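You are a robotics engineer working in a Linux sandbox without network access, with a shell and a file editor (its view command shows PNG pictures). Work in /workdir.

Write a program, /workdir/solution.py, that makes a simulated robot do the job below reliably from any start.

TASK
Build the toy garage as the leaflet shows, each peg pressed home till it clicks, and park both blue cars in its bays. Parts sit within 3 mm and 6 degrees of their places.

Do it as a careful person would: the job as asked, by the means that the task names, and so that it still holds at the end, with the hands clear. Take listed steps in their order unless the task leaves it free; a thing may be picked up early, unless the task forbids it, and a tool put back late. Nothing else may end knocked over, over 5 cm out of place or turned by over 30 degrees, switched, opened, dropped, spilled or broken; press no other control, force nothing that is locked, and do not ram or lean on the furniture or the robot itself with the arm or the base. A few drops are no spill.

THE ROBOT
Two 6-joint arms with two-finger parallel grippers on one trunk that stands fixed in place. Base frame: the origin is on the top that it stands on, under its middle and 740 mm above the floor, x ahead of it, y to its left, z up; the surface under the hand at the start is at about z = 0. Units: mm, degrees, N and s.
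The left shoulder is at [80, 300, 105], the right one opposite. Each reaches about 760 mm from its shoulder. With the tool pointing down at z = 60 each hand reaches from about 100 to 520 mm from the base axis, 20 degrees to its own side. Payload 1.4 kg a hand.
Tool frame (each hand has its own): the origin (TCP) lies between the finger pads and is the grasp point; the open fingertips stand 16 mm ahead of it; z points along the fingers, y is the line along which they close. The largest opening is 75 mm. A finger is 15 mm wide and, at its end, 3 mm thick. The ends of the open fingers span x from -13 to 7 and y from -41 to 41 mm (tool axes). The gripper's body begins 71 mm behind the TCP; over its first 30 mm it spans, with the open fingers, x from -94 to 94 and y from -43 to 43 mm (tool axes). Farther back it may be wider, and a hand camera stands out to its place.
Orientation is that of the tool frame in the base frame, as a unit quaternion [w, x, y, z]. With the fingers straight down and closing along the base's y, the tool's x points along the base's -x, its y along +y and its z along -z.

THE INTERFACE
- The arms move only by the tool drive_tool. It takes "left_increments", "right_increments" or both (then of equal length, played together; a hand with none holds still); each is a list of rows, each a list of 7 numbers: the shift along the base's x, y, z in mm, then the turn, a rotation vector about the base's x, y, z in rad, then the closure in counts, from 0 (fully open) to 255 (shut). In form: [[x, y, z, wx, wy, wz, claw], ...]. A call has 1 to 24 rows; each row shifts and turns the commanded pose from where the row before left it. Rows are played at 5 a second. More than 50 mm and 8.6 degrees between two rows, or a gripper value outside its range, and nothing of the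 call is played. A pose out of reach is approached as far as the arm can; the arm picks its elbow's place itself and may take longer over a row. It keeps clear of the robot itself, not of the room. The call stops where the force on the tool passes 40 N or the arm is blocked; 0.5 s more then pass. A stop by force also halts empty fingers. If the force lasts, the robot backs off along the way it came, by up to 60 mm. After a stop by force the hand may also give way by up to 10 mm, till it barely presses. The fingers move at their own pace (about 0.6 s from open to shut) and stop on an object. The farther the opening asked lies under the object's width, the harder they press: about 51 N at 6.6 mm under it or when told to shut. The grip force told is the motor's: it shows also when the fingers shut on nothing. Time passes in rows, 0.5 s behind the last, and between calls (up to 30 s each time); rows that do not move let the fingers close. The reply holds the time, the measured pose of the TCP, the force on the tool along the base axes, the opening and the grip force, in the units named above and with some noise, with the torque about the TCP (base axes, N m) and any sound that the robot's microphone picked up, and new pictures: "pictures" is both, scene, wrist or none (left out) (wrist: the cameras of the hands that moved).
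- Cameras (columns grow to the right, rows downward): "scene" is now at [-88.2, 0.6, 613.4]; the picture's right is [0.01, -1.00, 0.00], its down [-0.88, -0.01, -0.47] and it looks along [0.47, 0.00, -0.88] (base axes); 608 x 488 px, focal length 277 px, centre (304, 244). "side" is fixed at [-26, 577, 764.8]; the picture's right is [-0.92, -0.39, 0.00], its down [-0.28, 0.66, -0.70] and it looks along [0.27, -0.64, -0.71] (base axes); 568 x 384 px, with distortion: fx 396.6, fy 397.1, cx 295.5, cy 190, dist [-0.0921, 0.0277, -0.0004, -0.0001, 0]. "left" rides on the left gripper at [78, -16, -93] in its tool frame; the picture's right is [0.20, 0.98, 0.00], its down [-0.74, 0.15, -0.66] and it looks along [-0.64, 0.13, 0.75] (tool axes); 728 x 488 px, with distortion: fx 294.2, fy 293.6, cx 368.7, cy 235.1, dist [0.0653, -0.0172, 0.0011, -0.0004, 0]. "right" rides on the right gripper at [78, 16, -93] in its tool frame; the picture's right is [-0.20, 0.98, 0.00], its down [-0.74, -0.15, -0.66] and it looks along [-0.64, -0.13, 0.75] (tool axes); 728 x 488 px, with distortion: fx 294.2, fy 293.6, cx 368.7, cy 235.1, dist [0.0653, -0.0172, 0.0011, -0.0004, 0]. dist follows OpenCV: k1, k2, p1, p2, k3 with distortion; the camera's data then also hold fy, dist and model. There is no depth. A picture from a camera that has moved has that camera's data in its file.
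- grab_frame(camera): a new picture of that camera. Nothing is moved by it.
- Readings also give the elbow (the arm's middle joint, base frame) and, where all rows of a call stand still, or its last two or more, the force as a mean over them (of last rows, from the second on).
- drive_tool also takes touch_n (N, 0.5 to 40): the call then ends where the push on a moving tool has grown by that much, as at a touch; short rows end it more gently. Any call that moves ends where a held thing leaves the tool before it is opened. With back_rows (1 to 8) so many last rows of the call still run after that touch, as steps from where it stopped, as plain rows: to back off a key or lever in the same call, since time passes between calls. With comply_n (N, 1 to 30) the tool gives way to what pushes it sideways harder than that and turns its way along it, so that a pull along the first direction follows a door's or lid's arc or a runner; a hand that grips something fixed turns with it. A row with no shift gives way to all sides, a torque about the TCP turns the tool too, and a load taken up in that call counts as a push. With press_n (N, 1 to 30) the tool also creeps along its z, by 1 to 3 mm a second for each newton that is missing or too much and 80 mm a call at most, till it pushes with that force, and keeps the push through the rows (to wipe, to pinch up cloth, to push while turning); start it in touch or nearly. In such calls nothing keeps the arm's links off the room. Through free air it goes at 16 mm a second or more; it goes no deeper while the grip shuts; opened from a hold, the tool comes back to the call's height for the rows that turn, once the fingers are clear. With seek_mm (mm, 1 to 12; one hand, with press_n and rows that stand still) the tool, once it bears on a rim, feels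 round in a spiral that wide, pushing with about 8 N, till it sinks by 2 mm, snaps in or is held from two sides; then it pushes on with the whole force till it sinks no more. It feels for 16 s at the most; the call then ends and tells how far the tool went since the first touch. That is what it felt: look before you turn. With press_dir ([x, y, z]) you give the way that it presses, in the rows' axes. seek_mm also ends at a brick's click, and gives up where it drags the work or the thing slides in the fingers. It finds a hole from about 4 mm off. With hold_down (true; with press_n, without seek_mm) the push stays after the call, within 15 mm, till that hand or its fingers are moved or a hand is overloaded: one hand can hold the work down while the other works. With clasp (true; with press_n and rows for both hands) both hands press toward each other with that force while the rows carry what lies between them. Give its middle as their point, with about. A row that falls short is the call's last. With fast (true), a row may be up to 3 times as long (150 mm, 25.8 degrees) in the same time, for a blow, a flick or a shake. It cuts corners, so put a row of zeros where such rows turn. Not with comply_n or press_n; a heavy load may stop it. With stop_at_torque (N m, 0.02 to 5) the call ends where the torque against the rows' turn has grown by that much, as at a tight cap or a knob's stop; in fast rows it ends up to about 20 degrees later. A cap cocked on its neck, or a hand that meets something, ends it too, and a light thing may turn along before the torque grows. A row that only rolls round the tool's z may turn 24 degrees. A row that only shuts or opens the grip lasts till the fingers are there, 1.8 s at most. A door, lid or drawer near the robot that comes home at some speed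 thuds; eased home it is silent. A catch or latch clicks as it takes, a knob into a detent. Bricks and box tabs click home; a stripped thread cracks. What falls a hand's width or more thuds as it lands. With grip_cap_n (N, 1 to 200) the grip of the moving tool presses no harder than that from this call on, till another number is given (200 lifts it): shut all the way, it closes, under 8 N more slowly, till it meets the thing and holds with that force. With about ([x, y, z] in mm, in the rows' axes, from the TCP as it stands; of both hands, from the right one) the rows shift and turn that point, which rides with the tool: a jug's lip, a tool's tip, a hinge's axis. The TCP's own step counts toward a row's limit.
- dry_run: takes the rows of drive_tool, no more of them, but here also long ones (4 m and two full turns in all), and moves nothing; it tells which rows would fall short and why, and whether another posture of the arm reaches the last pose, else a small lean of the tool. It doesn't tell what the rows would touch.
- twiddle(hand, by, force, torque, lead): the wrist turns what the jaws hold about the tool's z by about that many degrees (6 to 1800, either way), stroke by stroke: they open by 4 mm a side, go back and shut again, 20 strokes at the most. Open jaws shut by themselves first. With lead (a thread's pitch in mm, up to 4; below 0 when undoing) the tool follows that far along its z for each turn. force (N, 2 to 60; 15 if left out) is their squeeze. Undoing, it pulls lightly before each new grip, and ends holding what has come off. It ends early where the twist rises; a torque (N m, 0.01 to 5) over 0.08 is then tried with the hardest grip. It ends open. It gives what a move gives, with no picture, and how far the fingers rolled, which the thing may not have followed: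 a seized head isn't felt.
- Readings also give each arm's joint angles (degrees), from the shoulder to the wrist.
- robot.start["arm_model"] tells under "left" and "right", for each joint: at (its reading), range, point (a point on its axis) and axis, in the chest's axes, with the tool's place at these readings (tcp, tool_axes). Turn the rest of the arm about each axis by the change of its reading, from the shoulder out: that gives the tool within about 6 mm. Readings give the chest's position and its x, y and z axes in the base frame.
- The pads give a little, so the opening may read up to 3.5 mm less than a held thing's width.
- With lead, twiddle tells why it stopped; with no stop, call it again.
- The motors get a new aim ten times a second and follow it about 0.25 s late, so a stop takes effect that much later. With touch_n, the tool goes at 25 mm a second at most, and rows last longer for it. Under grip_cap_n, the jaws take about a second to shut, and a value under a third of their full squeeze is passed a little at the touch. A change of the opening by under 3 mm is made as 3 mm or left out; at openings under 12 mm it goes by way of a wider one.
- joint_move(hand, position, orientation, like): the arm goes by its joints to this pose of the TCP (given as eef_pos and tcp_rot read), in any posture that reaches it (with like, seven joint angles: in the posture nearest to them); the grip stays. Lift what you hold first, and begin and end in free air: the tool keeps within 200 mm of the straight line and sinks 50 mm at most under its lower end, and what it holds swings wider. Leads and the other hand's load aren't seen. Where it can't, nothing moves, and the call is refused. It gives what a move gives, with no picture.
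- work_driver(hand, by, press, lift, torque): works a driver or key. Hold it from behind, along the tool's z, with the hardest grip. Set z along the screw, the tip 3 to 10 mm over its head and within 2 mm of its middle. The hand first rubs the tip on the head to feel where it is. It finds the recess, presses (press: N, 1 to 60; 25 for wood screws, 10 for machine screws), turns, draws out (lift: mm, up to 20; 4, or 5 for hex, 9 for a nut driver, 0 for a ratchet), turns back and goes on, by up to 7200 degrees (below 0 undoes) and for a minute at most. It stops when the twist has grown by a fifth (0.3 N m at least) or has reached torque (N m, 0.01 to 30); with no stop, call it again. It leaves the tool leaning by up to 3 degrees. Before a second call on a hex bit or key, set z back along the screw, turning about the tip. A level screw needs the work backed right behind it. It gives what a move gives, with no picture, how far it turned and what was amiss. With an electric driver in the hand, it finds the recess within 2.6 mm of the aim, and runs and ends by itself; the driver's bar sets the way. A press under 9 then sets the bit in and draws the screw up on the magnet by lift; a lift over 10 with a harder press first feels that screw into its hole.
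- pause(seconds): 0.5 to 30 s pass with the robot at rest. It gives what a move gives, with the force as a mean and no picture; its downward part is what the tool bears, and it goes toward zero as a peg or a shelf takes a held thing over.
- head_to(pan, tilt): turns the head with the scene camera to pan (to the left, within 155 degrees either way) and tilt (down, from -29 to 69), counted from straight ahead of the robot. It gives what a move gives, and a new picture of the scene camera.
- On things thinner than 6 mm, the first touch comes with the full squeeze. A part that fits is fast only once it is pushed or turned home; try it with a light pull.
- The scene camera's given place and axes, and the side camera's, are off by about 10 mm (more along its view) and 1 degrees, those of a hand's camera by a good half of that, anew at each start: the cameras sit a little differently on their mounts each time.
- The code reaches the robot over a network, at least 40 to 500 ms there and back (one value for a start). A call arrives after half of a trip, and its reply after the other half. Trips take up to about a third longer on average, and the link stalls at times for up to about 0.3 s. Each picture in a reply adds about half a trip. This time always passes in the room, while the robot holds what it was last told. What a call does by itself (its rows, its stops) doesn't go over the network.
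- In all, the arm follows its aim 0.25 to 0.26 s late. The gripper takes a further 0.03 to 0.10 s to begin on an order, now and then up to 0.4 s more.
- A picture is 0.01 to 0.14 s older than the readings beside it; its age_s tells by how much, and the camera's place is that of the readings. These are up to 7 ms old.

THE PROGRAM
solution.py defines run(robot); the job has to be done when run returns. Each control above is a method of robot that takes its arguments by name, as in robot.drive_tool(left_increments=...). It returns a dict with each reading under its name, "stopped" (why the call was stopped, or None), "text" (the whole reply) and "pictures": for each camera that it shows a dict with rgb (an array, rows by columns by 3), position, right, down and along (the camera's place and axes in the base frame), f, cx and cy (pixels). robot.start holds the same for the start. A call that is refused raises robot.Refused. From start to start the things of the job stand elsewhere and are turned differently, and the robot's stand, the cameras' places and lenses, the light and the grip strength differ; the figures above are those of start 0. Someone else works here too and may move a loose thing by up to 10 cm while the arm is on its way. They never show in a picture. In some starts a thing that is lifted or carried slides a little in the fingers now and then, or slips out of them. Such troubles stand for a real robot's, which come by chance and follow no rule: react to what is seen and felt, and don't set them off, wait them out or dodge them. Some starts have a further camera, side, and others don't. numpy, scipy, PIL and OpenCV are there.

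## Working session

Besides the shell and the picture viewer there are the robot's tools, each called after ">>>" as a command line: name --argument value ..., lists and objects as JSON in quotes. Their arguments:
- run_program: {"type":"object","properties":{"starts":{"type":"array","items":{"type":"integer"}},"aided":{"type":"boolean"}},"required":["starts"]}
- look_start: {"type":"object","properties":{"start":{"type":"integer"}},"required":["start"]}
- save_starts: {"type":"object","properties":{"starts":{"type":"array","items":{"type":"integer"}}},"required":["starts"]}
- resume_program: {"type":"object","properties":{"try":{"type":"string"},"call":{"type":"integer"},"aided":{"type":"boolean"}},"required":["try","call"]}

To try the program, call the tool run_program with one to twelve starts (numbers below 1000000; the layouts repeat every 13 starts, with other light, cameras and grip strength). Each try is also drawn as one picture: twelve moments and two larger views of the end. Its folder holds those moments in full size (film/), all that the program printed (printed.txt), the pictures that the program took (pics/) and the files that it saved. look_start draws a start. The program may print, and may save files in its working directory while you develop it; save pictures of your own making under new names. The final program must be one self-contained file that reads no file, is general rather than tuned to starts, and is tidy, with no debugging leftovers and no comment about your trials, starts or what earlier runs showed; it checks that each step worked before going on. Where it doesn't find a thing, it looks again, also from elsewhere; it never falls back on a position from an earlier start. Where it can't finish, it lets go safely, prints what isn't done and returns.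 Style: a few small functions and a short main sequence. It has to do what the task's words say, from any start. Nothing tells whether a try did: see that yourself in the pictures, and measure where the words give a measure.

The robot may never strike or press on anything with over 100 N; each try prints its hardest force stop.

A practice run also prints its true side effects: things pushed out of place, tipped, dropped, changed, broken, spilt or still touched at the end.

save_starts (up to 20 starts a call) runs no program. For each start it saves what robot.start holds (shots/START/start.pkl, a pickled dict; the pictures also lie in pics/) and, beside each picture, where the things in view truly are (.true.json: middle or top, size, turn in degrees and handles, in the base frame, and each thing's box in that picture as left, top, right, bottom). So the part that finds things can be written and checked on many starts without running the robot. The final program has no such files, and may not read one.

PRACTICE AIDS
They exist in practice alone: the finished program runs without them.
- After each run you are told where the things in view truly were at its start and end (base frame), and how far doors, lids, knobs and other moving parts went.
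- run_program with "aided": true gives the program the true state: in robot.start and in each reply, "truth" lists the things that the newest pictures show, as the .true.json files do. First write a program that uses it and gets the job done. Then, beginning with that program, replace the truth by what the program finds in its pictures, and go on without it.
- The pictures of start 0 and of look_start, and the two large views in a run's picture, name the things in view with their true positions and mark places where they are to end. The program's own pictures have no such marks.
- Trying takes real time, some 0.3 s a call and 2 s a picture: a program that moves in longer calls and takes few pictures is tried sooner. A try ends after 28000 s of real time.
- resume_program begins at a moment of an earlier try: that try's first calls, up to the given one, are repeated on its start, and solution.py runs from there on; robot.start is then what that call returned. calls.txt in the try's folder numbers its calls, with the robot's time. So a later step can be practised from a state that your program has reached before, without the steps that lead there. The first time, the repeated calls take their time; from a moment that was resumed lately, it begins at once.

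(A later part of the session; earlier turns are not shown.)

```bash
cd /workdir; cat src/d_view.py
```

```text
# ---------------------------------------------------------------- pictures

# The outline of a finger as the hand's camera sees it: up its outer front edge, down its inner back edge.
FINGER = np.array([(6.7, 23.3, -50), (6.8, 17.3, -36), (6.75, 10.2, -19), (6.7, 7.6, -12.8), (6.5, 6.9, -8.4),
                   (6.5, 5.4, 0), (6.7, 2.75, 13.8), (6.2, 2.05, 15.5), (5.8, 0, 14.8), (-4.4, 0, 14.7),
                   (-16.7, 0, 1.25), (-24.8, 0.55, -7.8), (-40.9, 1.65, -25.7), (-55.3, 2.65, -41.6)])


def band(value, a, b, c, d):
    return np.clip(np.minimum((value - a) / (b - a), (d - value) / (d - c)), 0, 1)


def colour_maps(rgb):
    """How well each pixel goes with each of the kit's colours (0 to 255), whatever the light."""
    some = rgb[::4, ::4].reshape(-1, 3).astype(np.float32)
    pale = some[(some.min(1) > 0.7 * some.max(1)) & (some.max(1) > 120)]
    white = np.percentile(pale, 70, axis=0) if len(pale) > 300 else np.full(3, 200)
    smooth = cv2.GaussianBlur(rgb, (0, 0), 0.8).astype(np.float32) / white.astype(np.float32)
    hue, strength, value = cv2.split(cv2.cvtColor(smooth, cv2.COLOR_RGB2HSV))
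    hue = np.where(hue > 320, hue - 360, hue)
    lit = band(value, 0.12, 0.22, 8, 9)
    maps = [band(hue, -30, -15, 11, 18) * band(strength, 0.3, 0.5, 2, 3) * lit,
            band(hue, 11, 17, 44, 52) * band(np.maximum(strength, 1.35 * strength * value), 0.52, 0.62, 8, 9) * lit,
            band(hue, 33, 39, 62, 75) * band(strength, 0.42, 0.56, 2, 3) * lit,
            band(hue, 105, 122, 147, 158) * band(strength, 0.2, 0.35, 2, 3) * lit,
            band(hue, 185, 198, 235, 255) * band(strength, 0.28, 0.45, 2, 3) * lit,
            band(hue, 12, 20, 42, 50) * band(strength, 0.17, 0.27, 0.62, 0.72) * lit,
            band(value, 0.5, 0.78, 8, 9) * band(strength, -2, -1, 0.22, 0.33),
            band(value, 0.25, 0.38, 0.68, 0.88) * band(strength, -2, -1, 0.22, 0.32),
            band(value, -2, -1, 0.35, 0.6) * band(strength * value, -2, -1, 0.12, 0.2), 0 * hue]
    return np.stack([(255 * m).astype(np.uint8) for m in maps])


class View:
    """A picture with the place it was taken from.

    slack: the twist by which the tool was off its reckoned pose; free: how far each pixel sees past the robot.
    """

    def __init__(self, picture, arm=None, balls=None):
        self.rgb, self.arm = picture['rgb'], arm
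        self.focal = np.array([picture['f'], picture.get('fy', picture['f'])], np.float32)
        self.middle = np.array([picture['cx'], picture['cy']], np.float32)
        self.distortion = np.array(picture.get('dist', np.zeros(5)), np.float32)
        self.colours = colour_maps(self.rgb)
        self.free = np.pad(np.full(np.subtract(self.rgb.shape[:2], 10), 2000, np.uint16), 5)
        if arm:
            self.q, self.gap, self.balls = arm.lagging, arm.gap, balls
            self.place()
            self.mask_robot()
        else:
            self.pose = shift(*picture['position'])
            self.pose[:3, :3] = np.c_[picture['right'], picture['down'], picture['along']]

    def place(self, slack=(0, 0, 0, 0, 0, 0)):
        self.slack, self.tool = slack, self.arm.frames(self.q)[-1] @ twist(slack)
        self.pose = self.tool @ self.arm.camera

    def pixel(self, points):
        """Where points given in the camera's axes show."""
        depth = np.maximum(points[..., Z], 1)
        x, y = points[..., X] / depth, points[..., Y] / depth
        k1, k2, p1, p2, _ = self.distortion
        r = np.minimum(x * x + y * y, 3)
        gain = 1 + r * (k1 + r * k2) + 2 * (p1 * y + p2 * x)
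        return np.stack([x * gain + p2 * r, y * gain + p1 * r], -1) * self.focal + self.middle

    def index(self, points):
        """Row and column for points in the camera's axes; what is out of view lands on the border."""
        pixels = self.pixel(points) + 0.5
        return (np.clip(pixels[..., 1], 0, self.free.shape[0] - 1).astype(np.int32),
                np.clip(pixels[..., 0], 0, self.free.shape[1] - 1).astype(np.int32))

    def shows(self, points):
        points = apply(inv(self.pose), points)
        return self.free[self.index(points)] > abs(points[..., Z])

    def covers(self, points):
        """Whether points on the table are shown from steeply enough to tell what is there."""
        return self.shows(points) & (norm(points - self.pose[:3, 3]) < 1.75 * self.pose[Z, 3])

    def blank(self, points, value=0):
        """Marks the convex outline of points on the hand in the map of the free area."""
        pixels = self.pixel(apply(inv(self.arm.camera), points))
        outline = cv2.convexHull(np.clip(pixels, -3000, 3000).round().astype(np.int32))
        cv2.fillConvexPoly(self.free, outline, value)
        cv2.polylines(self.free, [outline], True, value, 5)

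    def mask_robot(self):
        camera, middles = self.arm.camera, apply(inv(self.pose), self.balls[:, :3])
        self.free[:] = 2000
        for k in np.argsort(-middles[:, Z]):
            if middles[k, Z] > max(self.balls[k, 3] + 10, 0.5 * norm(middles[k])):
                cv2.circle(self.free, np.int32(self.pixel(middles[k])), int(
                    (self.balls[k, 3] + 2.5) * self.focal[0] * norm(middles[k]) / middles[k, Z] ** 2), int(middles[k, Z]), -1)
        root = np.array([(6.7, 3, -70), (6.7, 25, -70), (-65, 3, -55)])
        for side in (self.arm.side, -self.arm.side):
            for points in (FINGER[3:12], np.r_[FINGER[:4], FINGER[11:], [(6.7, 0.5, -8)], root]):
                self.blank((points + [0, self.gap / 2, 0]) * [1, side, 1], 1)
            rows, columns = np.nonzero(self.free == 1)
            rays = (np.c_[columns, rows] - self.middle) / self.focal
            rays = np.c_[rays / (1 + self.distortion[0] * norm(rays)[:, None] ** 2), np.ones(len(rays))] @ camera[:3, :3].T
            to_front = (camera[X, 3] - 8) / np.maximum(-rays[:, X], 0.2)
            to_pad = (self.gap / 2 + 1.5 - side * camera[Y, 3]) / np.maximum(side * rays[:, Y], 0.01)
            self.free[rows, columns] = np.clip(np.maximum(to_front, to_pad * (side * camera[Y, 3] < self.gap / 2 - 3)), 2, 160)
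        self.blank(block(100, 190, -75, -58, -42))
        cv2.rectangle(self.free, (0, 0), np.subtract(self.free.shape[::-1], 1), 0, 9)

    def sees(self, part):
        """The part's pose in the camera's axes."""
        return inv(self.arm.camera) @ part.place if self.arm and part.carrier is self.arm else inv(self.pose) @ part.pose

    def profiles(self, image, pixels, normals, steps):
        spots = (pixels[:, None] + normals[:, None] * steps[:, None]).astype(np.float32)
        return cv2.remap(image, spots[..., 0], spots[..., 1], cv2.INTER_LINEAR).astype(np.float32)

    def edges(self, pixels, normals, colours, reach):
        """How far along its normal the edge lies for each sample, and how clear it is (0 to 1)."""
        steps, sideways = np.arange(-reach - 1.5, reach + 1.6, 0.5), normals @ [[0, -1], [1, 0]]
        shades = sum(self.profiles(self.rgb, pixels + k * sideways, normals, steps) for k in (-1, 0, 1)) / 3
        slope = norm(shades[:, 3:] - shades[:, :-3])
        fading = np.zeros_like(slope)
        for colour in np.unique(colours):
            own = self.profiles(self.colours[colour], pixels[colours == colour], normals[colours == colour], steps)
            fading[colours == colour] = (own[:, :-3] - own[:, 3:]) / 255
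        steps, before, here, after = steps[1:-4] + 0.75, slope[:, :-2], slope[:, 1:-1], slope[:, 2:]
        merit = np.sqrt(here) * np.clip(1 + 4 * fading[:, 1:-1], 0, 2) * np.exp(-(steps / reach) ** 2)
        merit *= (here > before) & (here >= after) & (here > 7)
        best = np.arange(len(pixels)), merit.argmax(1)
        fine = 0.25 * (before - after)[best] / np.minimum((before - 2 * here + after)[best], -1e-3)
        return steps[best[1]] + np.clip(fine, -0.5, 0.5), np.minimum(1, here[best] / 45) * (merit[best] > 0)


def visible_edges(view, part, others=()):
    """The part's edge samples that the view shows: points and directions in the camera's axes, pointing so
    that the part lies on their left; their colours; and how far to trust them (1 on a plain outline)."""
    shape, pose = part.shape, view.sees(part)
    eye = inv(pose)[:3, 3]
    sight = unit(eye - shape.points)
    facing1, facing2 = (shape.face1 * sight).sum(1), (shape.face2 * sight).sum(1)
    fold, outline = (shape.face1 * shape.face2).sum(1), facing1 * facing2 < 0
    across = unit(np.cross(shape.along, sight))
    flip = np.sign((across * shape.outward).sum(1))[:, None]
    bulge = np.where(outline[:, None], across * flip, shape.outward)
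    points = apply(pose, shape.points + shape.bevel[:, None] * (bulge - (shape.face1 + shape.face2) / (1 + fold[:, None])))
    crease = (np.minimum(facing1, facing2) > 0.15) & (fold < 0.8) & ~shape.painted
    k = np.flatnonzero((outline | crease) & ~shape.seam & (view.free[view.index(points)] > abs(points[:, Z])))
    k = k[~shape.solids.hides(shape.points[k], eye)]
    for other in others:
        local = inv(view.sees(other))
        ray = unit(apply(pose, shape.centre))
        near = norm(np.cross(apply(view.sees(other), other.shape.centre), ray)) < other.shape.radius + shape.radius
        if other is not part and near and len(k):
            k = k[~other.shape.solids.hides(apply(local, points[k]), local[:3, 3])]
    grazing = (np.maximum(facing1, facing2) < 0.22) & (fold < 0.8)
    trust = np.where(outline, np.where(grazing, 0.1, 1), 0.4)
    return points[k], (shape.along * flip)[k] @ pose[:3, :3].T, np.where(outline, shape.colour, GREY)[k], trust[k]


class Sighting:
    """The edges found in one view near where a part's edges are expected."""

    def __init__(self, view, part, others, reach):
        self.view, self.part, self.count, self.closeness = view, part, 0, np.zeros(2)
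        points, along, colours, trust = visible_edges(view, part, others)
        if len(points) >= 8:
            pixels = view.pixel(points)
            self.normals = unit(view.pixel(points + 0.1 * along) - pixels) @ [[0, 1], [-1, 0]]
            offsets, clear = view.edges(pixels, self.normals, colours, reach)
            self.points, self.found = apply(inv(view.sees(part)), points), pixels + self.normals * offsets[:, None]
            self.weights = clear * trust * min(1, 60 / len(points)) / 0.3 ** 2
            stakes = np.where(colours == GREY, 0.5, 1)
            self.closeness = np.array([stakes @ ((clear > 0) / (1 + (offsets / 1.5) ** 2)), stakes.sum()])
            self.count, self.hits = (trust == 1).sum(), ((trust == 1) & (clear > 0) & (abs(offsets) < 1)).sum()

    def equations(self, tolerance):
        """Misses in pixels, their weights, and their change with a motion of the part about the world's origin."""
        view = self.view
        points = apply(view.sees(self.part), self.points)
        misses = ((view.pixel(points) - self.found) * self.normals).sum(1)
        slopes = np.stack([((view.pixel(points + 0.01 * e) - self.found) * self.normals).sum(1) - misses
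                           for e in np.eye(3)], 1) / 0.01 @ view.pose[:3, :3].T
        weights = self.weights / (1 + (misses / tolerance) ** 2) ** 1.5
        return misses, weights, np.c_[slopes, np.cross(apply(view.pose, points), slopes)]


SLACK = np.array([0.6, 0.6, 0.6, 0.15, 0.15, 0.15])
FIXED = np.full(6, 0.05)
ARM_ERRORS = np.array([12, 12, 12, 1, 1, 0.01, 1.5, 1.5, 2, 4, 3, 4, 0.2, 0.2, 0.3, 0.15, 0.15, 0.15])


def adjust(views, doubts, others=(), reaches=(4, 2.5, 2), arms=(), slack=SLACK):
    """Fits parts, the views' slack and the errors of the given arms to the edges in the views.

    doubts gives each part's spread as a twist about its middle, in its carrier's axes.
    Returns for each part the share of its outline that was found, and the number of samples looked for.
    """
    blocks = {**{view: slack for view in views}, **doubts, **{arm: ARM_ERRORS for arm in arms}}
    ends = np.cumsum([len(spread) for spread in blocks.values()])
    slot = {thing: np.arange(end - len(blocks[thing]), end) for thing, end in zip(blocks, ends)}
    prior = np.concatenate(list(blocks.values())).astype(float) ** -2
    state = np.concatenate([v.slack for v in views] + [np.zeros(6 * len(doubts))] + [arm.errors for arm in arms])
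    first = {part: part.place for part in doubts}
    pivot = {part: shift(*apply(first[part], part.shape.centre)) for part in doubts}

    def motions(view, part):
        links = {}
        for moved in (thing for thing in (part, part.carrier) if thing in doubts):
            frame = view.tool if moved.carrier is view.arm else moved.pose @ inv(moved.place)
            links[moved] = adjoint(frame @ pivot[moved] @ shift(*state[slot[moved]][:3]))
        if part.carrier is not view.arm:
            links[view] = -adjoint(view.tool)
            if view.arm in arms:
                joints = [adjoint(f)[:, 3 + axis] for f, axis in zip(view.arm.frames(view.q), JOINT_AXES)]
                links[view.arm] = np.c_[-adjoint(view.arm.foot), -np.array(joints).T, links[view]]
        return np.concatenate([slot[thing] for thing in links]), np.hstack(list(links.values()))

    for reach in reaches:
        sightings = [s for s in (Sighting(v, p, others, reach) for v in views for p in doubts) if s.count]
        for tolerance in (reach / 2, reach / 3, max(reach / 5, 0.5)):
            matrix, pull = np.diag(prior), prior * state
            for sighting in sightings:
                misses, weights, slopes = sighting.equations(tolerance)
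                k, links = motions(sighting.view, sighting.part)
                matrix[np.ix_(k, k)] += links.T @ (slopes.T * weights @ slopes) @ links
                pull[k] += links.T @ (slopes.T * weights @ misses)
            state = state - np.linalg.solve(matrix, pull)
            for arm in arms:
                arm.errors = state[slot[arm]]
            for view in views:
                view.place(state[slot[view]])
            for part in doubts:
                part.place = pivot[part] @ twist(state[slot[part]]) @ inv(pivot[part]) @ first[part]
    tally = {part: np.sum([(s.hits, s.count) for s in sightings if s.part is part] + [(0, 0)], 0) for part in doubts}
    return {part: (hits / max(count, 1), count) for part, (hits, count) in tally.items()}


def find_camera(arm, views):
    """Finds how the camera sits on its mount, from the outline of the open fingers."""
    along = np.concatenate([k + (np.arange(n) + 0.5) / n for k, n in enumerate([8, 8, 3, 3, 4, 5, 3, 3, 2, 4, 4, 6, 5])])
    sides = np.repeat(BOTH, len(along))[:, None]
    points, ahead = ((np.tile(np.stack([np.interp(t, range(len(FINGER)), c) for c in FINGER.T], 1), (2, 1))
                      + [0, views[0].gap / 2, 0]) * np.c_[sides ** 2, sides, sides ** 2] for t in (along, along + 0.01))
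    lens, nominal, spread = views[0], arm.mount, np.array([8, 8, 8, 0.5, 0.5, 0.5])

    def project(six, what=points):
        return lens.pixel(apply(inv(nominal @ twist(six)), what))

    normals = unit(project(np.zeros(6), ahead) - project(np.zeros(6))) @ [[0, 1], [-1, 0]] * sides
    tries = np.mgrid[-14:15:2, -14:15:2, -24:25:3, :1, :1, :1].reshape(6, -1).T
    shade = np.clip(np.mean([view.rgb.max(2) for view in views], 0), 70, 130).astype(np.float32)
    spots = project(tries).astype(np.float32)
    outside, inside = (cv2.remap(shade, spots + np.float32(k * normals), None, cv2.INTER_LINEAR) for k in (4, -4))
    six = tries[(outside - inside).mean(1).argmax()].astype(float)
    for reach in (8, 6, 4, 3, 2, 2):
        pixels = project(six)
        offsets, clear = np.hstack([view.edges(pixels, normals, np.full(len(pixels), DARK), reach) for view in views])
        slopes = np.tile(np.stack([((project(six + 0.01 * e) - pixels) * normals).sum(1) / 0.01 for e in np.eye(6)], 1),
                         (len(views), 1))
        change = np.zeros(6)
        for tolerance in (reach / 2, reach / 3, reach / 5):
            weighted = slopes.T * clear / (1 + ((slopes @ change - offsets) / tolerance) ** 2) ** 1.5
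            change = np.linalg.solve(weighted @ slopes + np.diag(spread ** -2.0), weighted @ offsets - six / spread ** 2)
        six += change
    if ((abs(offsets) < 1) & (clear > 0)).mean() < 0.5:
        raise Trouble(f'the {arm.name} camera does not show its fingers')
    arm.mount = nominal @ twist(six)
    for view in views:
        view.place()
        view.mask_robot()
```

```bash
cd /workdir; cat src/e_find.py src/f_room.py
```

```text
# ---------------------------------------------------------------- finding parts

def overlap(view, shape, poses, count, margin):
    """For poses in the camera's axes: how well the outline borders on its colours, and how much of it is in view."""
    rot, place = poses[:, :3, :3], poses[:, None, :3, 3]
    middle = apply(poses, shape.centre)
    sight = -(middle[:, None] @ rot)[:, 0]
    k = shape.outlines[(sight @ SIGHTS.T).argmax(1), :count]
    across = np.cross(shape.along[k], unit(sight)[:, None])
    across /= np.copysign(np.maximum(norm(across), 0.2), (across * shape.outward[k]).sum(-1))[..., None]
    points, across = (v @ np.swapaxes(rot, 1, 2) for v in (shape.points[k], across))
    margin = np.maximum(margin, 1.6 * middle[:, Z:] / view.focal[0])
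    inner = view.index(points + place - across * np.minimum(margin, shape.depth[k])[..., None])
    outer = view.index(points + place + across * margin[..., None])
    fit = view.colours[(shape.colour[k], *inner)] / 255 * (1 - view.colours[(shape.colour[k], *outer)] / 400)
    weight = (view.free[inner] > middle[:, Z:]) * (200 / np.maximum(norm(middle), 200)[:, None]) ** 2 / count
    return np.array([(fit * weight).sum(1), weight.sum(1)])


def match(views, shape, poses, count, margin):
    """How well the shape fits the views in each of these poses (0 to 1)."""
    sums, keys = np.zeros((2, len(poses))), apply(poses, shape.key)
    for view in views:
        k = np.flatnonzero(view.covers(keys) if count < 50 else np.ones(len(poses)))
        for some in np.array_split(k, len(k) * count // 60000 + 1) if len(k) else ():
            sums[:, some] += overlap(view, shape, inv(view.pose) @ poses[some], count, margin)
    return sums[0] / (sums[1] + 0.02)


def copies(views):
    return [copy.copy(view) for view in views]


def facing(views, part, most=4):
    """The views that show the part best."""
    points = apply(part.pose, part.shape.points[:40])
    merits = [view.shows(points).mean() / norm(view.pose[:3, 3] - part.centre) ** 2 for view in views]
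    return [views[k] for k in np.argsort(merits)[::-1][:most] if merits[k] > 0.1 * max(merits)]


def climb(score, spread, margins, count=120):
    """The twist of about that spread with the best score(twists as poses, margin), by ever narrower sampling."""
    rng, mean, scatter = np.random.default_rng(0), np.zeros(6), np.diag(np.square(spread))
    for margin in margins:
        tries = rng.multivariate_normal(mean, scatter, count)
        tries[0] = mean
        best = tries[np.argsort(-score(twist(tries), margin))[:count // 8]]
        mean, scatter = best.mean(0), 0.25 * scatter + 0.75 * np.cov(best.T)
    return mean


def align(view, parts, spread):
    """Corrects a view's pose roughly, by the parts that it shows. Returns how well they fit then."""
    pivot = shift(*np.mean([part.centre for part in parts], 0))

    def score(moves, margin):
        fit, seen = sum(overlap(view, p.shape, inv(pivot @ moves @ inv(pivot) @ view.pose) @ p.pose, 160 // len(parts),
                                margin) * p.shape.radius for p in parts)
        return fit / (seen + 3)

    move = twist(climb(score, spread, np.geomspace(max(spread[X], 2), 1.5, 14), 320))
    fit = score(move[None], 1.5)[0]
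    slack = inv(view.arm.frames(view.q)[-1]) @ pivot @ move @ inv(pivot) @ view.tool
    view.place(np.r_[slack[:3, 3], rotvec(slack)])
    return fit


def snap(views, part, spread, margin):
    """Moves a part roughly onto its colours in the views."""
    pivot = shift(*apply(part.place, part.shape.centre))
    frame, local = part.pose @ inv(part.place) @ pivot, inv(pivot) @ part.place
    move = climb(lambda moves, width: match(views, part.shape, frame @ moves @ local, 80, width),
                 spread, np.geomspace(margin, 1.2, 7), 56)
    part.place = pivot @ twist(move) @ local


def guesses(views, part, spread):
    """A few unlike places near a part's present one, where it fits its colours best."""
    pivot, frame = shift(*apply(part.place, part.shape.centre)), part.pose @ inv(part.place)
    moves = np.random.default_rng(0).normal(size=(2500, 6)) * 2 * spread * (spread >= 3)
    places = pivot @ twist(moves) @ inv(pivot) @ part.place
    for count, margin in ((50, 2), (160, 1.2)):
        places = places[np.argsort(-match(views, part.shape, frame @ places, count, margin))[:300]]
    for _ in range(3):
        if len(places):
            yield places[0]
            places = places[distance_between(part.shape, places[0], places) > 5]


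def track(views, part, doubts, spread, others):
    """Fits a part where it was, or nearby if it clearly fits better there. Returns how well it fits (0 to 1)."""
    others, fits = [other for other in others if other is not part], []
    for place, reaches in [(part.place, (3, 2, 2)), (part.place, (8, 5, 3, 2)),
                           *[(place, (6, 4, 2, 2)) for place in guesses(views, part, spread)]]:
        trial = copy.copy(part)
        trial.place = place
        adjust(copies(views), {trial: spread if fits else doubts}, others, reaches, slack=FIXED)
        found, sought = sum(Sighting(view, trial, others, 2).closeness for view in views)
        fits.append((found / max(sought, 25) - 0.07 * bool(fits), found / sought if sought > 12 else 1, trial.place))
    dbg('      track', part.shape.name, np.round([f[0] for f in fits], 2), six(max(fits, key=lambda fit: fit[0])[2] @ inv(part.place)))  #dbg
    _, fit, part.place = max(fits, key=lambda fit: fit[0])
    return fit


def votes(views, colour, points):
    """How many views show that colour at each of the points, and how many show it at all."""
    tinted, seen = np.zeros(len(points)), np.full(len(points), 0.1)
    for view in views:
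        shown = view.covers(points)
        tinted += view.colours[colour][view.index(apply(inv(view.pose), points))] / 255 * shown
        seen += shown
    return tinted, seen


def candidates(views, shape, low, high, floor, taken=(), most=6):
    """The likeliest parts of a kind that rest at that height, between two corners (x, y), with their scores."""
    step = max(2.5, shape.radius / 14)
    cells = np.mgrid[low[X]:high[X]:step, low[Y]:high[Y]:step, floor:floor + 1].reshape(3, -1).T
    poses = []
    for rest in shape.rests:
        keys = cells + apply(rest, shape.key)
        tinted, seen = votes(views, shape.tint, keys)
        k = np.flatnonzero(tinted / seen > 0.5)
        for part in taken:
            k = k[part.shape.solids.distance(apply(inv(part.pose), keys[k])) > 2]
        k = k[np.argsort(-(tinted / (seen + 1))[k])[:2500]]
        upright = abs(rest[Z, Z]) > 0.999
        yaws = np.arange(0, 360 / (len(shape.turns) if upright else 1), np.clip(350 / shape.radius, 4, 12))
        poses.append((shift(*cells[k].T)[:, None] @ turn(Z, yaws) @ rest).reshape(-1, 4, 4))
    poses, found = np.concatenate(poses), []
    for count, kept in ((10, 3000), (40, 500)):
        poses = poses[np.argsort(-match(views, shape, poses, count, step))[:kept]] if len(poses) else poses
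    while len(poses) and len(found) < most:
        part = Part(shape, poses[0])
        near = facing(views, part)
        snap(near, part, [step, step, step * 0.7, 0, 0, 5], step)
        found.append((match(near, shape, part.pose[None], 160, 1.2)[0], part))
        poses = poses[distance_between(shape, poses[0], poses) > 3 * step + 2]
    return sorted(found, key=lambda pair: -pair[0])


def right_way_round(views, part):
    """Turns a plate that looks nearly alike both ways so that its pegs and paint lie where the views show them."""
    def agreement(pose):
        total, spots = 0, apply(pose, part.shape.middles)
        for view in views:
            shades = view.colours[(slice(None), *view.index(apply(inv(view.pose), spots)))] / 255
            shades[GREY] = 1 - shades[part.shape.tint]
            total += ((shades[part.shape.tints, range(len(spots))] - 0.5) * view.shows(spots) * part.shape.stakes).sum()
        return total

    part.place = max(part.place, part.place @ turn(Z, 180), key=agreement)


def distance_between(shape, pose, others):
    """How far a corner of the part moves at most from the pose to the others, as far as one can tell."""
    return np.min([norm(apply(others, shape.box) - apply(pose @ same, shape.box)).max(-1) for same in shape.turns], 0)


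# ---------------------------------------------------------------- room to move

def finger_balls():
    """Balls (x, y, z, radius) that fill one finger of the shut hand."""
    balls = []
    for z, back, thickness, count in ((14, -4.5, 2.6, 3), (9, -9.5, 3.7, 4), (3, -15, 4.9, 5), (-4, -21, 6.2, 5),
                                      (-12, -29, 7.7, 5), (-22, -38, 11, 5), (-34, -48, 15, 4), (-48, -58, 21, 4)):
        for share in np.linspace(0, 1, count):
            r = thickness / 2 * (1 - 0.4 * share)
            balls.append((6.6 - r + share * (back + 2 * r - 6.6), r + max(0, -0.06 * z), z, r))
    return np.array(balls)


FINGER_BALLS = finger_balls()
PALM_BALLS = np.array([*[(x, y, -76, 17) for x in (-80, -55, -30, -7) for y in (-36, -12, 12, 36)],
                       *[(-44, 0, z, 32) for z in range(-205, -100, 25)], (-80, 0, -105, 24),
                       (79, 15, -93, 21), (79, -15, -93, 21), (5, 0, -118, 14), (30, 0, -110, 16), (55, 0, -102, 18)])
LINK_BALLS = {3: [(66, 0, 62, 44), (74, 0, 0, 36), (0, 0, 0, 42)],
              2: [(0, 0, 0, 55), *[(x, 0, 60, 38) for x in (50, 100, 150, 200)]],
              1: [(0, 0, z, 42) for z in (70, 120, 170, 220)]}
PARKED = np.array([0, -35, 100, 55, 0, 0])


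def hand_balls(gap):
    finger = FINGER_BALLS + np.multiply.outer(gap, [0, 0.5, 0, 0])[..., None, :]
    palm = np.broadcast_to(PALM_BALLS, np.shape(gap) + PALM_BALLS.shape)
    return np.concatenate([finger, finger * [1, -1, 1, 1], palm], -2)


def body_balls(arm, q, hand):
    """Middles and radii of the balls that fill the hand and the arm in these postures."""
    frames = arm.frames(q)
    groups = [(frames[-1], hand)] + [(frames[k], np.array(balls)) for k, balls in LINK_BALLS.items()]
    return (np.concatenate([apply(frame, balls[..., :3]) for frame, balls in groups], -2),
            np.concatenate([balls[..., 3].reshape(-1, balls.shape[-2])[0] for _, balls in groups]))


def apart(middles, radii, other_middles, other_radii):
    """How far each ball is from the nearest of the others."""
    a, b = middles.astype(np.float32), other_middles.astype(np.float32)
    squares = (a * a).sum(-1)[..., None] - 2 * a @ b.T + (b * b).sum(-1)
    return (np.sqrt(np.maximum(squares, 0)) - other_radii.astype(np.float32)).min(-1) - radii


def off_column(arm, middles, radii):
    """How far an arm's balls beyond the upper arm are from its own foot."""
    return apart(middles, radii, apply(arm.foot, [(0, 0, 40), (0, 0, 110)]), np.array([65, 65]))[..., :-4]


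class Bench:
    """The two arms, the parts and what stands around them."""

    def __init__(self, robot):
        self.robot, self.parts, self.base, self.rng = robot, [], None, np.random.default_rng(0)
        self.mishaps, self.patience = 0, 40
        self.arms = [Arm(robot, 'left', 1), Arm(robot, 'right', -1)]

    def other(self, arm):
        return self.arms[arm is self.arms[0]]

    def fence(self, back):
        """Keeps the arms off the head's stand, the leaflet behind the kit, the walls and the things beside the trays."""
        self.room = Solids([lathe([(55, -50), (55, 70)]), lathe([(38, 70)]) + lathe([(45, 520)], -155), block(200, 170, 500, 750, -110),
                            prism([(back, 0), (back + 165, 255), (900, 255), (900, -50), (back, -50)], 520, self.middle),
                            block(200, 3000, -50, 900, back + 340), block(3000, 200, -50, 900, 0, self.middle - 770),
                            block(900, 1000, -50, 85, 630, self.middle + 935)])
        for arm in self.arms:
            choices = PARKED + np.outer([50, 35, 20, 0], [arm.side, 0, 0, 0, 0, 0])
            middles, radii = body_balls(arm, choices, hand_balls(75))
            arm.parked = choices[np.minimum((self.room.distance(middles) - radii).min(1), 50).argmax()]

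    def clearance(self, arm, q, hand, floor=4, ignore=None, other=None):
        """How far the arm with these hand balls stays from everything, in each posture; 50 at most."""
        middles, radii = body_balls(arm, q, hand)
        rim = np.full(len(radii), 10.0)
        rim[:70] = np.tile(np.interp(FINGER_BALLS[:, Z], [-34, -4, 9], [10, 0, -3]), 2)
        rim[len(hand_balls(0)):hand.shape[-2]], rim[-4:] = 0, -60
        room = np.minimum(middles[..., Z] - radii - rim - np.asarray(floor)[..., None], 50)
        room = np.minimum(room, self.room.distance(middles) - radii)
        room[..., :-4] = np.minimum(room[..., :-4], off_column(arm, middles, radii))
        mate = self.other(arm)
        beside, sizes = body_balls(mate, mate.parked if other is None else other, hand_balls(mate.gap))
        near = np.minimum.reduce([norm(middles - beside[k]) for k in (0, 86, -8, -3)]) < radii + 190
        room[near] = np.minimum(room[near], apart(middles[near], 0, beside, sizes) - np.broadcast_to(radii, near.shape)[near])
        for part in self.parts:
            if part is not ignore and part.carrier is not arm:
                near = ((middles - part.centre) ** 2).sum(-1) < (part.shape.radius + radii + 35) ** 2
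                distance = part.shape.solids.distance(apply(inv(part.pose), middles[near]))
                room[near] = np.minimum(room[near], distance - np.broadcast_to(radii, near.shape)[near])
        return room.min(-1)

    def laden(self, arm):
        """The hand's balls as it is now, with what it holds."""
        points = apply(arm.load.place, np.r_[arm.load.shape.points[:70], arm.load.shape.box]) if arm.load else np.zeros((0, 3))
        return np.r_[hand_balls(arm.gap), np.c_[points, np.ones(len(points))]]

    def route(self, arm, goal, floor=4):
        """Two postures by way of which the arm gets to the goal with room to spare."""
        rng, hand, ends = self.rng, self.laden(arm), np.array([arm.lagging, goal])
        other = self.other(arm).lagging
        first, last = self.clearance(arm, ends, hand, floor, other=other)
        shares = np.r_[np.arange(0, 1, 1 / 7), np.arange(1, 2, 1 / 20), np.linspace(2, 3, 8)]
        blend = np.maximum(1 - abs(shares[:, None] - np.arange(4)), 0)
        vias = ends - np.mgrid[0:37:12, 0:37:12].reshape(2, -1).T[..., None] * [0, 1, 0, 0, 0, 0]
        for spread in (1, 1, 0.7, 0.7, 0.5, 0.5, 0.3, 0.3, 0):
            vias = np.clip(vias, np.minimum(JOINT_LOW, ends), np.maximum(JOINT_HIGH, ends))
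            ways = blend @ np.insert(vias, [0, 2], ends, axis=1)
            gone = np.cumsum(norm(np.diff(arm.frames(ways)[-1][..., :3, 3], axis=1, prepend=np.tile(
                arm.pose[:3, 3], (len(ways), 1, 1)))), axis=1)
            left = gone[:, -1:] - gone
            height = np.maximum(floor, np.minimum(75, 0.4 * np.minimum(gone, left) - 15))
            wanted = np.minimum(30, np.minimum(first + 0.25 * gone, last + 0.25 * left)) - 3
            lack = np.maximum(wanted - self.clearance(arm, ways, hand, height, other=other), 0)
            best = (gone[:, -1] + abs(np.diff(ways, axis=1)).sum((1, 2)) + 40 * lack.max(1) + 5 * lack.sum(1)).argmin()
            if lack[best].max() < 3 or not spread:
                break
            vias = vias[best] + np.r_[np.zeros((1, 2, 6)), rng.normal(size=(24, 2, 6)) * spread * [12, 12, 15, 20, 20, 30]
                                      * (rng.random((24, 2, 6)) < 0.5)]
        if self.clearance(arm, ways[best], hand, floor, other=other).min() < min(first, last, 12) - 3:
            raise Trouble(f'no free way for the {arm.name} arm')
        return vias[best]

    def travel(self, arm, goal, floor=4):
        if abs(goal - arm.lagging).max() > 2.5:
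            arm.drift = EYE
            arm.follow([*self.route(arm, goal, floor), goal], 36)

    def park(self, arm):
        self.travel(arm, arm.parked)

    def view(self, arm, picture):
        balls = [np.column_stack(body_balls(a, a.lagging, hand_balls(a.gap)))[-7 if a is arm else 0:] for a in self.arms]
        columns = [(60, 300 * side, z, 45) for side in BOTH for z in (20, 70, 120)] + [(0, 0, 20, 58), (-10, 0, 90, 40)]
        return View(picture, arm, np.concatenate([*balls, columns]))

    def look(self, arm):
        arm.drive(pictures='wrist')
        dbg_state(self, arm)  #dbg
        return self.view(arm, arm.picture)

    def outlooks(self, arm, target, floor, most_slant=48, other=None):
        """Postures from which the hand's camera sees the target, with a cost for each."""
        azimuth, slant, roll, distance = self.rng.uniform([0, 0, 0, 190], [360, most_slant, 360, 360], (1500, 4)).T
        cameras = shift(*target) @ turn(Z, azimuth) @ turn(Y, 180 + slant) @ turn(Z, roll) @ shift(0, 0, -distance)
        q = arm.solve(cameras @ turn(X, -20) @ inv(arm.camera))
        k = np.flatnonzero(slack_of(q) > 6)
        k = k[self.clearance(arm, q[k], self.laden(arm), floor, other=other) > 35] if len(k) else k
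        return q[k], (distance[k] / 220) ** 2 + (slant[k] / most_slant) ** 2

    def unhidden(self, part, eye):
        """The share of a held part that neither its arm nor other parts hide from that point."""
        points, arm = apply(part.pose, part.shape.points[:40]), part.carrier
        middles, radii = body_balls(arm, arm.lagging, hand_balls(arm.gap))
        rays = unit(points - eye)
        along = (middles - eye) @ rays.T
        hidden = ((norm(middles - eye)[:, None] ** 2 - along ** 2 < (radii[:, None] + 2.5) ** 2) & (along < norm(points - eye))).any(0)
        for other in self.parts:
            if other.carrier is self.base:
                hidden |= other.shape.solids.hides(*(apply(inv(other.pose), p) for p in (points, eye)))
        return 1 - hidden.mean()
```

```bash
cd /workdir; cat src/g_plan.py src/h_survey.py
```

```text
# ---------------------------------------------------------------- choosing grasps

PLAY = 13  # by how much the fingers are wider than the part on their way in and out
BACK_OFF = shift(0, 0, -np.array([0, 20, 40, 60]))
HAND_OVER_COST = 5
SLIPS = twist([(1, 0, 1, 0, 1.5, 0), (-1, 0, 1, 0, -1.5, 0)])  # how a grasp may differ from its plan


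def swept_balls(gap):
    """The hand's balls with the fingers open, and those of the fingers' ends when they are shut on the part."""
    return np.concatenate([hand_balls(gap), hand_balls(gap - PLAY)[..., np.r_[:22, 35:57], :]], -2)


class Grasps:
    """The ways to hold one kind of part: the tool's pose in the part's frame, the width and a cost."""

    def __init__(self, shape):
        found = []
        for point, closing, width, cost in shape.grips:
            across = unit(np.cross(closing, (0, 0, -1) if abs(closing[Z]) < 0.5 else (0, 1, 0)))
            frame = shift(*point)
            frame[:3, :3] = np.c_[across, closing, np.cross(across, closing)]
            around = (frame @ turn(Y, np.arange(0, 360, 15))[:, None] @ turn(Z, [0, 180])).reshape(-1, 4, 4)
            for depth, extra in shape.depths:
                poses = around @ shift(0, 0, -depth)
                shut, wide = hand_balls(width + 1), hand_balls(min(width + PLAY, 75))
                fits = (shape.solids.distance(apply(poses, shut[:, :3])) - shut[:, 3]).min(1) > -0.2
                room = (shape.solids.distance(apply(poses[:, None] @ BACK_OFF, wide[:, :3])) - wide[:, 3]).min((1, 2))
                found += [(poses[k], width, cost + extra + max(4 - room[k], 0) / 3) for k in np.flatnonzero(fits & (room > 0.8))]
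        self.poses, self.widths, self.costs = map(np.array, zip(*found))
        self.gaps, self.known_pairs = np.minimum(self.widths + PLAY, 75), None

    def meeting(self, pose, gap, among=slice(None)):
        """The cost of a hand-over between a hand at that pose and one with each of the grasps."""
        own, others = swept_balls(gap), inv(pose) @ self.poses[among]
        k = np.flatnonzero(others[:, Z, Z] < 0.5)
        balls = swept_balls(self.gaps[among][k])
        room = np.zeros(len(others))
        room[k] = apart(apply(others[k], balls[..., :3]), balls[..., 3], own[:, :3], own[:, 3]).min(1, initial=50)
        return np.where(room > 2.5, HAND_OVER_COST + (np.maximum(9 - room, 0) / 4) ** 2, np.inf)

    def pairs(self):
        if self.known_pairs is None:
            self.known_pairs = np.full((len(self.poses),) * 2, np.inf)
            for k, (pose, gap) in enumerate(zip(self.poses, self.gaps)):
                self.known_pairs[k, k:] = self.known_pairs[k:, k] = self.meeting(pose, gap, slice(k, None))
        return self.known_pairs


def squeeze(room, ample, scant):
    """The cost of having so little room: none if ample, steep under scant, and no way at all well under that."""
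    return np.where(room > scant - 2.5, (np.maximum(ample - room, 0) / (ample - scant) * 1.5) ** 2
                    + 3 * np.maximum(scant - room, 0) ** 2, np.inf)


def cramped(q):
    """The cost of being near the joints' limits somewhere on each way."""
    return squeeze(slack_of(q).min(-1), 9, 0.5)


def unsteady(q):
    """The cost of a straight way on which the joints have far to turn or the arm is nearly stretched."""
    turned = abs(q[..., -1, :] - q[..., 0, :]).sum(-1)
    return np.nan_to_num((np.maximum(turned - 45, 0) / 20) ** 2 + (np.maximum(60 - q[..., 0, 2], 0) / 18) ** 2)


def stop_costs(bench, arm, part, tools, gaps, floor):
    """The cost of coming to each of the tool poses with open fingers and of lifting from there."""
    strict = arm.solve(np.stack([tools, raised(tools, 13)], 1))
    costs = cramped(strict) + (1 + tools[:, Z, Z]) * 2
    k = np.flatnonzero(np.isfinite(costs))
    if len(k):
        q = arm.solve(np.concatenate([tools[k, None] @ BACK_OFF, raised(tools[k], 35)[:, None]], 1), LEAN)
        room = bench.clearance(arm, np.nan_to_num(q), hand_balls(gaps[k])[:, None], floor, part).min(1)
        costs[k] += squeeze(room, 8, 2.5) + unsteady(q[:, :4]) + np.where(slack_of(q).min(1) > -1.5, 0, np.inf)
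    return costs, strict[:, 0]


def press_costs(arm, q, point):
    """The cost of pushing down on the point from each posture: the more the arm gives, the higher."""
    frames = arm.frames(q)
    pressing = q + strain(frames, point, -25 * UPRIGHT)
    give = norm(arm.frames(pressing)[-1][..., :3, 3] - frames[-1][..., :3, 3])
    room = off_column(arm, *body_balls(arm, pressing, hand_balls(20))).min(-1)
    costs = (give / 55) ** 2 + (np.maximum(give - 85, 0) / 10) ** 2 + (np.maximum(35 - room, 0) / 12) ** 2
    return cramped(pressing[:, None] * 0.95) + np.nan_to_num(costs)


def seat_costs(bench, arm, part, seat, grasps, gaps):
    """The cost of bringing the part home with each grasp, for each of its turns that look alike."""
    poses = seat @ part.shape.turns[:, None]
    tools = (poses @ grasps).reshape(-1, 4, 4)
    costs, q = stop_costs(bench, arm, part, tools, np.tile(gaps, len(poses)), 4)
    if part.shape not in (CAR, DECK):
        socket = apply(seat, part.shape.socket)
        costs += press_costs(arm, q, socket)
        costs += (norm(apply(tools, (0, 0, 6))[:, :2] - socket[:2]) / max(12, part.shape.radius / 3)) ** 2
        fingers = hand_balls(np.tile(gaps, len(poses)) - PLAY)[:, :70]
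        spare = (apply(tools, fingers[..., :3])[..., Z] - fingers[..., 3]).min(1) - socket[Z]
        costs += squeeze(spare - bench.mishaps / 2, 8, 4.5)
    return costs.reshape(len(poses), -1)


def costs_to_go(bench, part, seat, hand_overs):
    """For each arm and grasp, the least cost of getting the part into the seat with up to so many hand-overs."""
    grasps = GRASPS[part.shape]
    costs = np.array([np.mean([seat_costs(bench, arm, part, seat, grasps.poses @ slip, grasps.gaps) for slip in SLIPS], 0).min(0)
                      for arm in bench.arms]) + 1.5 * grasps.costs
    for _ in range(hand_overs):
        costs = np.minimum(costs, (grasps.pairs() + costs[::-1, None]).min(2) + grasps.costs)
    return costs


def choose_pick(bench, parts, seat):
    """The best of the parts to take for the seat, the arm for it and the grasp's number."""
    grasps = GRASPS[parts[0].shape]
    picks = np.array([[stop_costs(bench, arm, part, part.pose @ grasps.poses, grasps.gaps, part.lowest)[0]
                       for arm in bench.arms] for part in parts])
    picks += bench.rng.random(picks.shape) * bench.mishaps
    for hand_overs in (0, 3):
        costs = picks + costs_to_go(bench, parts[0], seat, hand_overs)
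        if costs.min() < HAND_OVER_COST + 2 or hand_overs and np.isfinite(costs.min()):
            part, arm, number = np.unravel_index(costs.argmin(), costs.shape)
            return parts[part], bench.arms[arm], number
    raise Trouble(f'no way to take a {parts[0].shape.name} to its place')


def choose_hand_over(bench, part, costs):
    """Of the other hand's grasps with these costs: the best that both arms can meet at, with the giver's posture."""
    giver, taker, grasps = part.carrier, bench.other(part.carrier), GRASPS[part.shape]
    places = shift(*bench.rng.uniform([190, -130, 130], [400, 130, 290], (4000, 3)).T)
    places[:, :3, :3] = Rotation.random(len(places), bench.rng).as_matrix()
    places = places @ shift(*-part.shape.centre)
    giving = giver.solve((places @ inv(part.place))[:, None] @ BACK_OFF[[0, 3]])
    effort = cramped(giving) + unsteady(giving) + places[:, Z, 3] / 150
    effort += np.nan_to_num(abs(giving[:, 0] - giver.lagging).sum(1)) / 300
    places, giving, effort = (values[np.isfinite(effort)] for values in (places, giving, effort))
    best = (np.inf, None, None)
    for number in np.argsort(costs)[:12]:
        if costs[number] + effort.min(initial=np.inf) < best[0]:
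            taking = taker.solve((places @ grasps.poses[number])[:, None] @ BACK_OFF[[0, 3]])
            total = costs[number] + effort + cramped(taking) + unsteady(taking)
            for k in np.argsort(total)[:15]:
                if total[k] < best[0] and all(
                        bench.clearance(arm, q[k], hand, 60, part).min() > 20 for arm, q, hand in
                        ((giver, giving, bench.laden(giver)), (taker, taking, hand_balls(grasps.gaps[number])))):
                    middles, radii = body_balls(giver, giving[k, 0], hand_balls(giver.gap))
                    others, sizes = body_balls(taker, taking[k, 0], hand_balls(grasps.gaps[number]))
                    if min(apart(middles[-12:], radii[-12:], others, sizes).min(),
                           apart(others[-12:], sizes[-12:], middles, radii).min()) > 25:
                        best = (total[k], number, giving[k, 0])
    return best


GRASPS = {shape: Grasps(shape) for shape in (PUMP, PILLAR, DECK, RAMP, SIGN, LAMP, CAR, RAIL)}


# ---------------------------------------------------------------- looking round

def find_base(bench):
    """Finds the base roughly with the head's camera, turning the head if need be."""
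    reply = bench.robot.start
    for pan in (0, 35, -35, None):
        view = View(reply['pictures']['scene'])
        found = candidates([view], BASE, (60, -480), (560, 480), 0)
        if found and found[0][0] > 0.6:
            base = found[0][1]
            right_way_round([view], base)
            base.place = raised(base.place, -base.place[Z, 3])
            return base
        if pan is not None:
            reply = bench.robot.head_to(pan=pan, tilt=62)
    raise Trouble('the base is not to be seen')


def look_at(bench, arm, targets, earlier=(), floor=90):
    """Takes a picture of each target that the arm can look at, each from a posture unlike the earlier ones."""
    views = []
    for target in targets:
        postures, costs = bench.outlooks(arm, target, floor)
        if len(postures):
            known = np.array([arm.parked] + [view.q for view in [*earlier, *views] if view.arm is arm])
            change = postures[:, None] - known
            novelty = np.hypot(norm(change / [90, 60, 60, 60, 35, 130]), change[..., 1:4].sum(-1) / 25).min(1)
            effort = abs(postures - arm.lagging).sum(1) / 600
            bench.travel(arm, postures[(costs + effort - 2 * np.minimum(novelty, 1.3)).argmin()], floor)
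            views.append(bench.look(arm))
    return views


def tour(bench):
    """Pictures of the base and of the table to both sides of it."""
    views, middle = [], bench.middle
    for arm in bench.arms:
        on_base = apply(bench.base.pose, [(-70, 0, 14), (0, 40, 14), (70, 0, 14), (0, -40, 14)])
        beside = [(x, middle + y * arm.side, 30) for x, y in ((250, 220), (220, 370), (420, 360), (430, 240))]
        across = [(x, middle - 250 * arm.side, 20) for x in (410, 260) if arm.side * middle > 100]
        bench.travel(bench.other(arm), bench.other(arm).parked, 90)
        views += look_at(bench, arm, [*across[::-1], *on_base, *beside])
    return views


KIT = {BASE: 1, DECK: 1, RAMP: 1, PILLAR: 4, CAR: 2, SIGN: 1, RAIL: 2, PUMP: 2, LAMP: 2}
LOOSE = np.array([5, 5, 2.5, 1.5, 1.5, 5])
FLAT = np.array([15, 15, 0.01, 0.01, 0.01, 2])


def missing(bench):
    counts = {shape: count - sum(part.shape is shape for part in bench.parts) for shape, count in KIT.items()}
    return {shape: count for shape, count in counts.items() if count > 0}


def clash(part, other):
    """Whether the two would be in each other."""
    inner = part.shape.points - part.shape.outward * part.shape.depth[:, None]
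    return (other.shape.solids.distance(apply(inv(other.pose) @ part.pose, inner)) < 0.5).mean() > 0.1


def floors_at(bench, shape, low, high):
    """The heights at which a part of that kind may rest between two corners."""
    plates = [part for part in bench.parts if part.shape in (BASE, DECK) and shape not in (BASE, DECK)
              and (abs(part.centre[:2] - (low + high) / 2) < (high - low) / 2 + 100).all()]
    return [2, *[14] * (shape is DECK), *[apply(part.pose, part.shape.key)[Z] + 1.5 for part in plates]]


def spot(bench, views, shape, low, high, floors, witnesses=2, least=0.66):
    """Adds to the bench those missing parts of a kind that enough views bear out. Returns the doubtful ones."""
    options, doubtful = [], []
    for floor in floors:
        for score, part in candidates(views, shape, low, high, floor, bench.parts, 3 * missing(bench)[shape] + 3):
            if score > 0.3:
                near = copies(facing(views, part))
                if shape in (BASE, DECK):
                    right_way_round(near, part)
                share, _ = adjust(near, {part: LOOSE}, bench.parts, slack=2 * SLACK)[part]
                sightings = [Sighting(view, part, bench.parts, 2) for view in near]
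                options.append((score, share, sum(s.count > 30 and s.hits > least * s.count for s in sightings), part))
                part.quality = options[-1][:3]  #dbg
    for score, share, clear, part in sorted(options, key=lambda option: -option[0] - option[1]):
        if shape in missing(bench) and not any(clash(part, other) for other in bench.parts + doubtful):
            if clear >= witnesses and share > least:
                bench.parts.append(part)
            elif clear and score > 0.4:
                doubtful.append(part)
    return doubtful if shape in missing(bench) else []


def spot_trays(bench, views, low, high):
    """Adds the trays to the bench, so that the fingers keep off their rims."""
    cells = np.mgrid[low[X]:high[X]:2, low[Y]:high[Y]:2, 9:10].transpose(1, 2, 3, 0)
    tinted, seen = votes(views, BROWN, cells.reshape(-1, 3))
    brown = cv2.morphologyEx(np.uint8(tinted / seen > 0.55).reshape(cells.shape[:2]), cv2.MORPH_OPEN, np.ones((2, 2)))
    for blob in cv2.findContours(cv2.dilate(brown, np.ones((7, 7))), cv2.RETR_EXTERNAL, cv2.CHAIN_APPROX_SIMPLE)[0]:
        middle, sides, angle = cv2.minAreaRect(np.float32(low + 2 * blob[:, 0, ::-1] - 1))
        frame, options = shift(*middle) @ turn(Z, angle + 90 * (sides[0] < sides[1])), []
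        for shape in TRAYS:
            spare = np.sort(sides)[::-1] - 12 - shape.size[:2]
            for corner in np.array(block(*spare, 0, 0)[::2]) if abs(spare - 20).max() < 45 else ():
                part = Part(shape, frame @ shift(*corner))
                options.append((adjust(copies(views), {part: FLAT}, bench.parts, (6, 3, 2), slack=FIXED)[part][0], part))
        if options:
            bench.parts.append(max(options, key=lambda pair: pair[0])[1])
            dbg('  tray', six(bench.parts[-1].place), np.round([o[0] for o in options], 2))  #dbg


def calibrate(bench, views):
    """Finds the arms' errors, first from the base alone, then also from the parts to both sides of it."""
    base = bench.base
    for arm in bench.arms:
        find_camera(arm, [view for view in views if view.arm is arm])
    whole = [view for view in views if view.shows(apply(base.pose, BASE.points)).mean() > 0.55
             and norm(view.pose[:3, 3] - base.centre) < 420]
    whole = [view for view in whole if align(view, [base], [15, 15, 15, 2, 2, 3]) > 0.55]
    if any(sum(view.arm is arm for view in whole) < 2 for arm in bench.arms):
        raise Trouble("the hands' cameras do not show the base")
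    adjust(whole, {base: FLAT}, (), (8, 5, 3, 2), bench.arms)
    for view in views:
        view.place(view.slack)
    for shape, floor in ((DECK, 14), (PILLAR, 2), (CAR, 2), (RAIL, 2)):
        spot(bench, views, shape, base.centre[:2] - 480, base.centre[:2] + 480, [floor], 1, 0.55)
    refine(bench, views, (8, 6, 4, 3, 2))
    bench.parts = [base]


def refine(bench, views, reaches):
    adjust(views, {part: FLAT if part is bench.base else LOOSE for part in bench.parts}, bench.parts, reaches, bench.arms)


def search(bench, views, near, doubtful=()):
    """Looks round, starting near that point, till the whole kit is known."""
    middle = bench.middle
    cells = np.mgrid[-20:500:40, middle - 460:middle + 461:40, 15:16].reshape(3, -1).T
    looks, visited = sum(view.covers(cells) for view in views) + np.zeros(len(cells)), [np.full(3, 9e3)]
    for _ in range(30):
        if missing(bench):
            hints = [part.centre for part in doubtful if (norm(np.array(visited) - part.centre) < 25).sum() < 2]
            target = hints[0] if hints else cells[(norm(cells - near) + 250 * looks).argmin()]
            visited.append(target)
            looks += norm(cells - target) < 50
            seen = look_anywhere(bench, target, views)
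            dbg('  search', target, len(seen), {s.name: n for s, n in missing(bench).items()}, len(doubtful))  #dbg
            if seen:
                views += seen
                looks += seen[0].covers(cells)
                low, high = target[:2] - 170, target[:2] + 170
                doubtful = [part for part in doubtful if part.shape in missing(bench) and norm(part.centre - target) > 100]
                for shape in missing(bench):
                    doubtful += spot(bench, views, shape, low, high, floors_at(bench, shape, low, high))
                del views[:-24]


def look_anywhere(bench, target, earlier, floor=90):
    """A picture of the target by the nearer arm that can look at it, with an empty hand if possible."""
    for arm in sorted(bench.arms, key=lambda arm: (bool(arm.load), abs(norm(arm.foot[:2, 3] - target[:2]) - 220))):
        if len(bench.outlooks(arm, target, floor)[0]) > 3:
            bench.park(bench.other(arm))
            return look_at(bench, arm, [target], earlier[-2:], floor)
    return []


def survey(bench):
    """Finds the base, the arms' errors and all the parts."""
    bench.base = find_base(bench)
    bench.parts, bench.middle = [bench.base], bench.base.centre[Y]
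    bench.fence(440)
    views = tour(bench)
    calibrate(bench, views)
    low, high, doubtful = np.array([-60, bench.middle - 520]), np.array([520, bench.middle + 480]), []
    for shape in missing(bench):
        doubtful += spot(bench, views, shape, low, high, [14 if shape is DECK else 2])
    refine(bench, views, (3, 2))
    search(bench, views, np.median([part.centre for part in bench.parts], 0), doubtful)
    refine(bench, views, (3, 2))
    spot_trays(bench, views, low, high + 20)
    bench.fence(max(440, *[part.centre[X] + 20 for part in bench.parts]))
```

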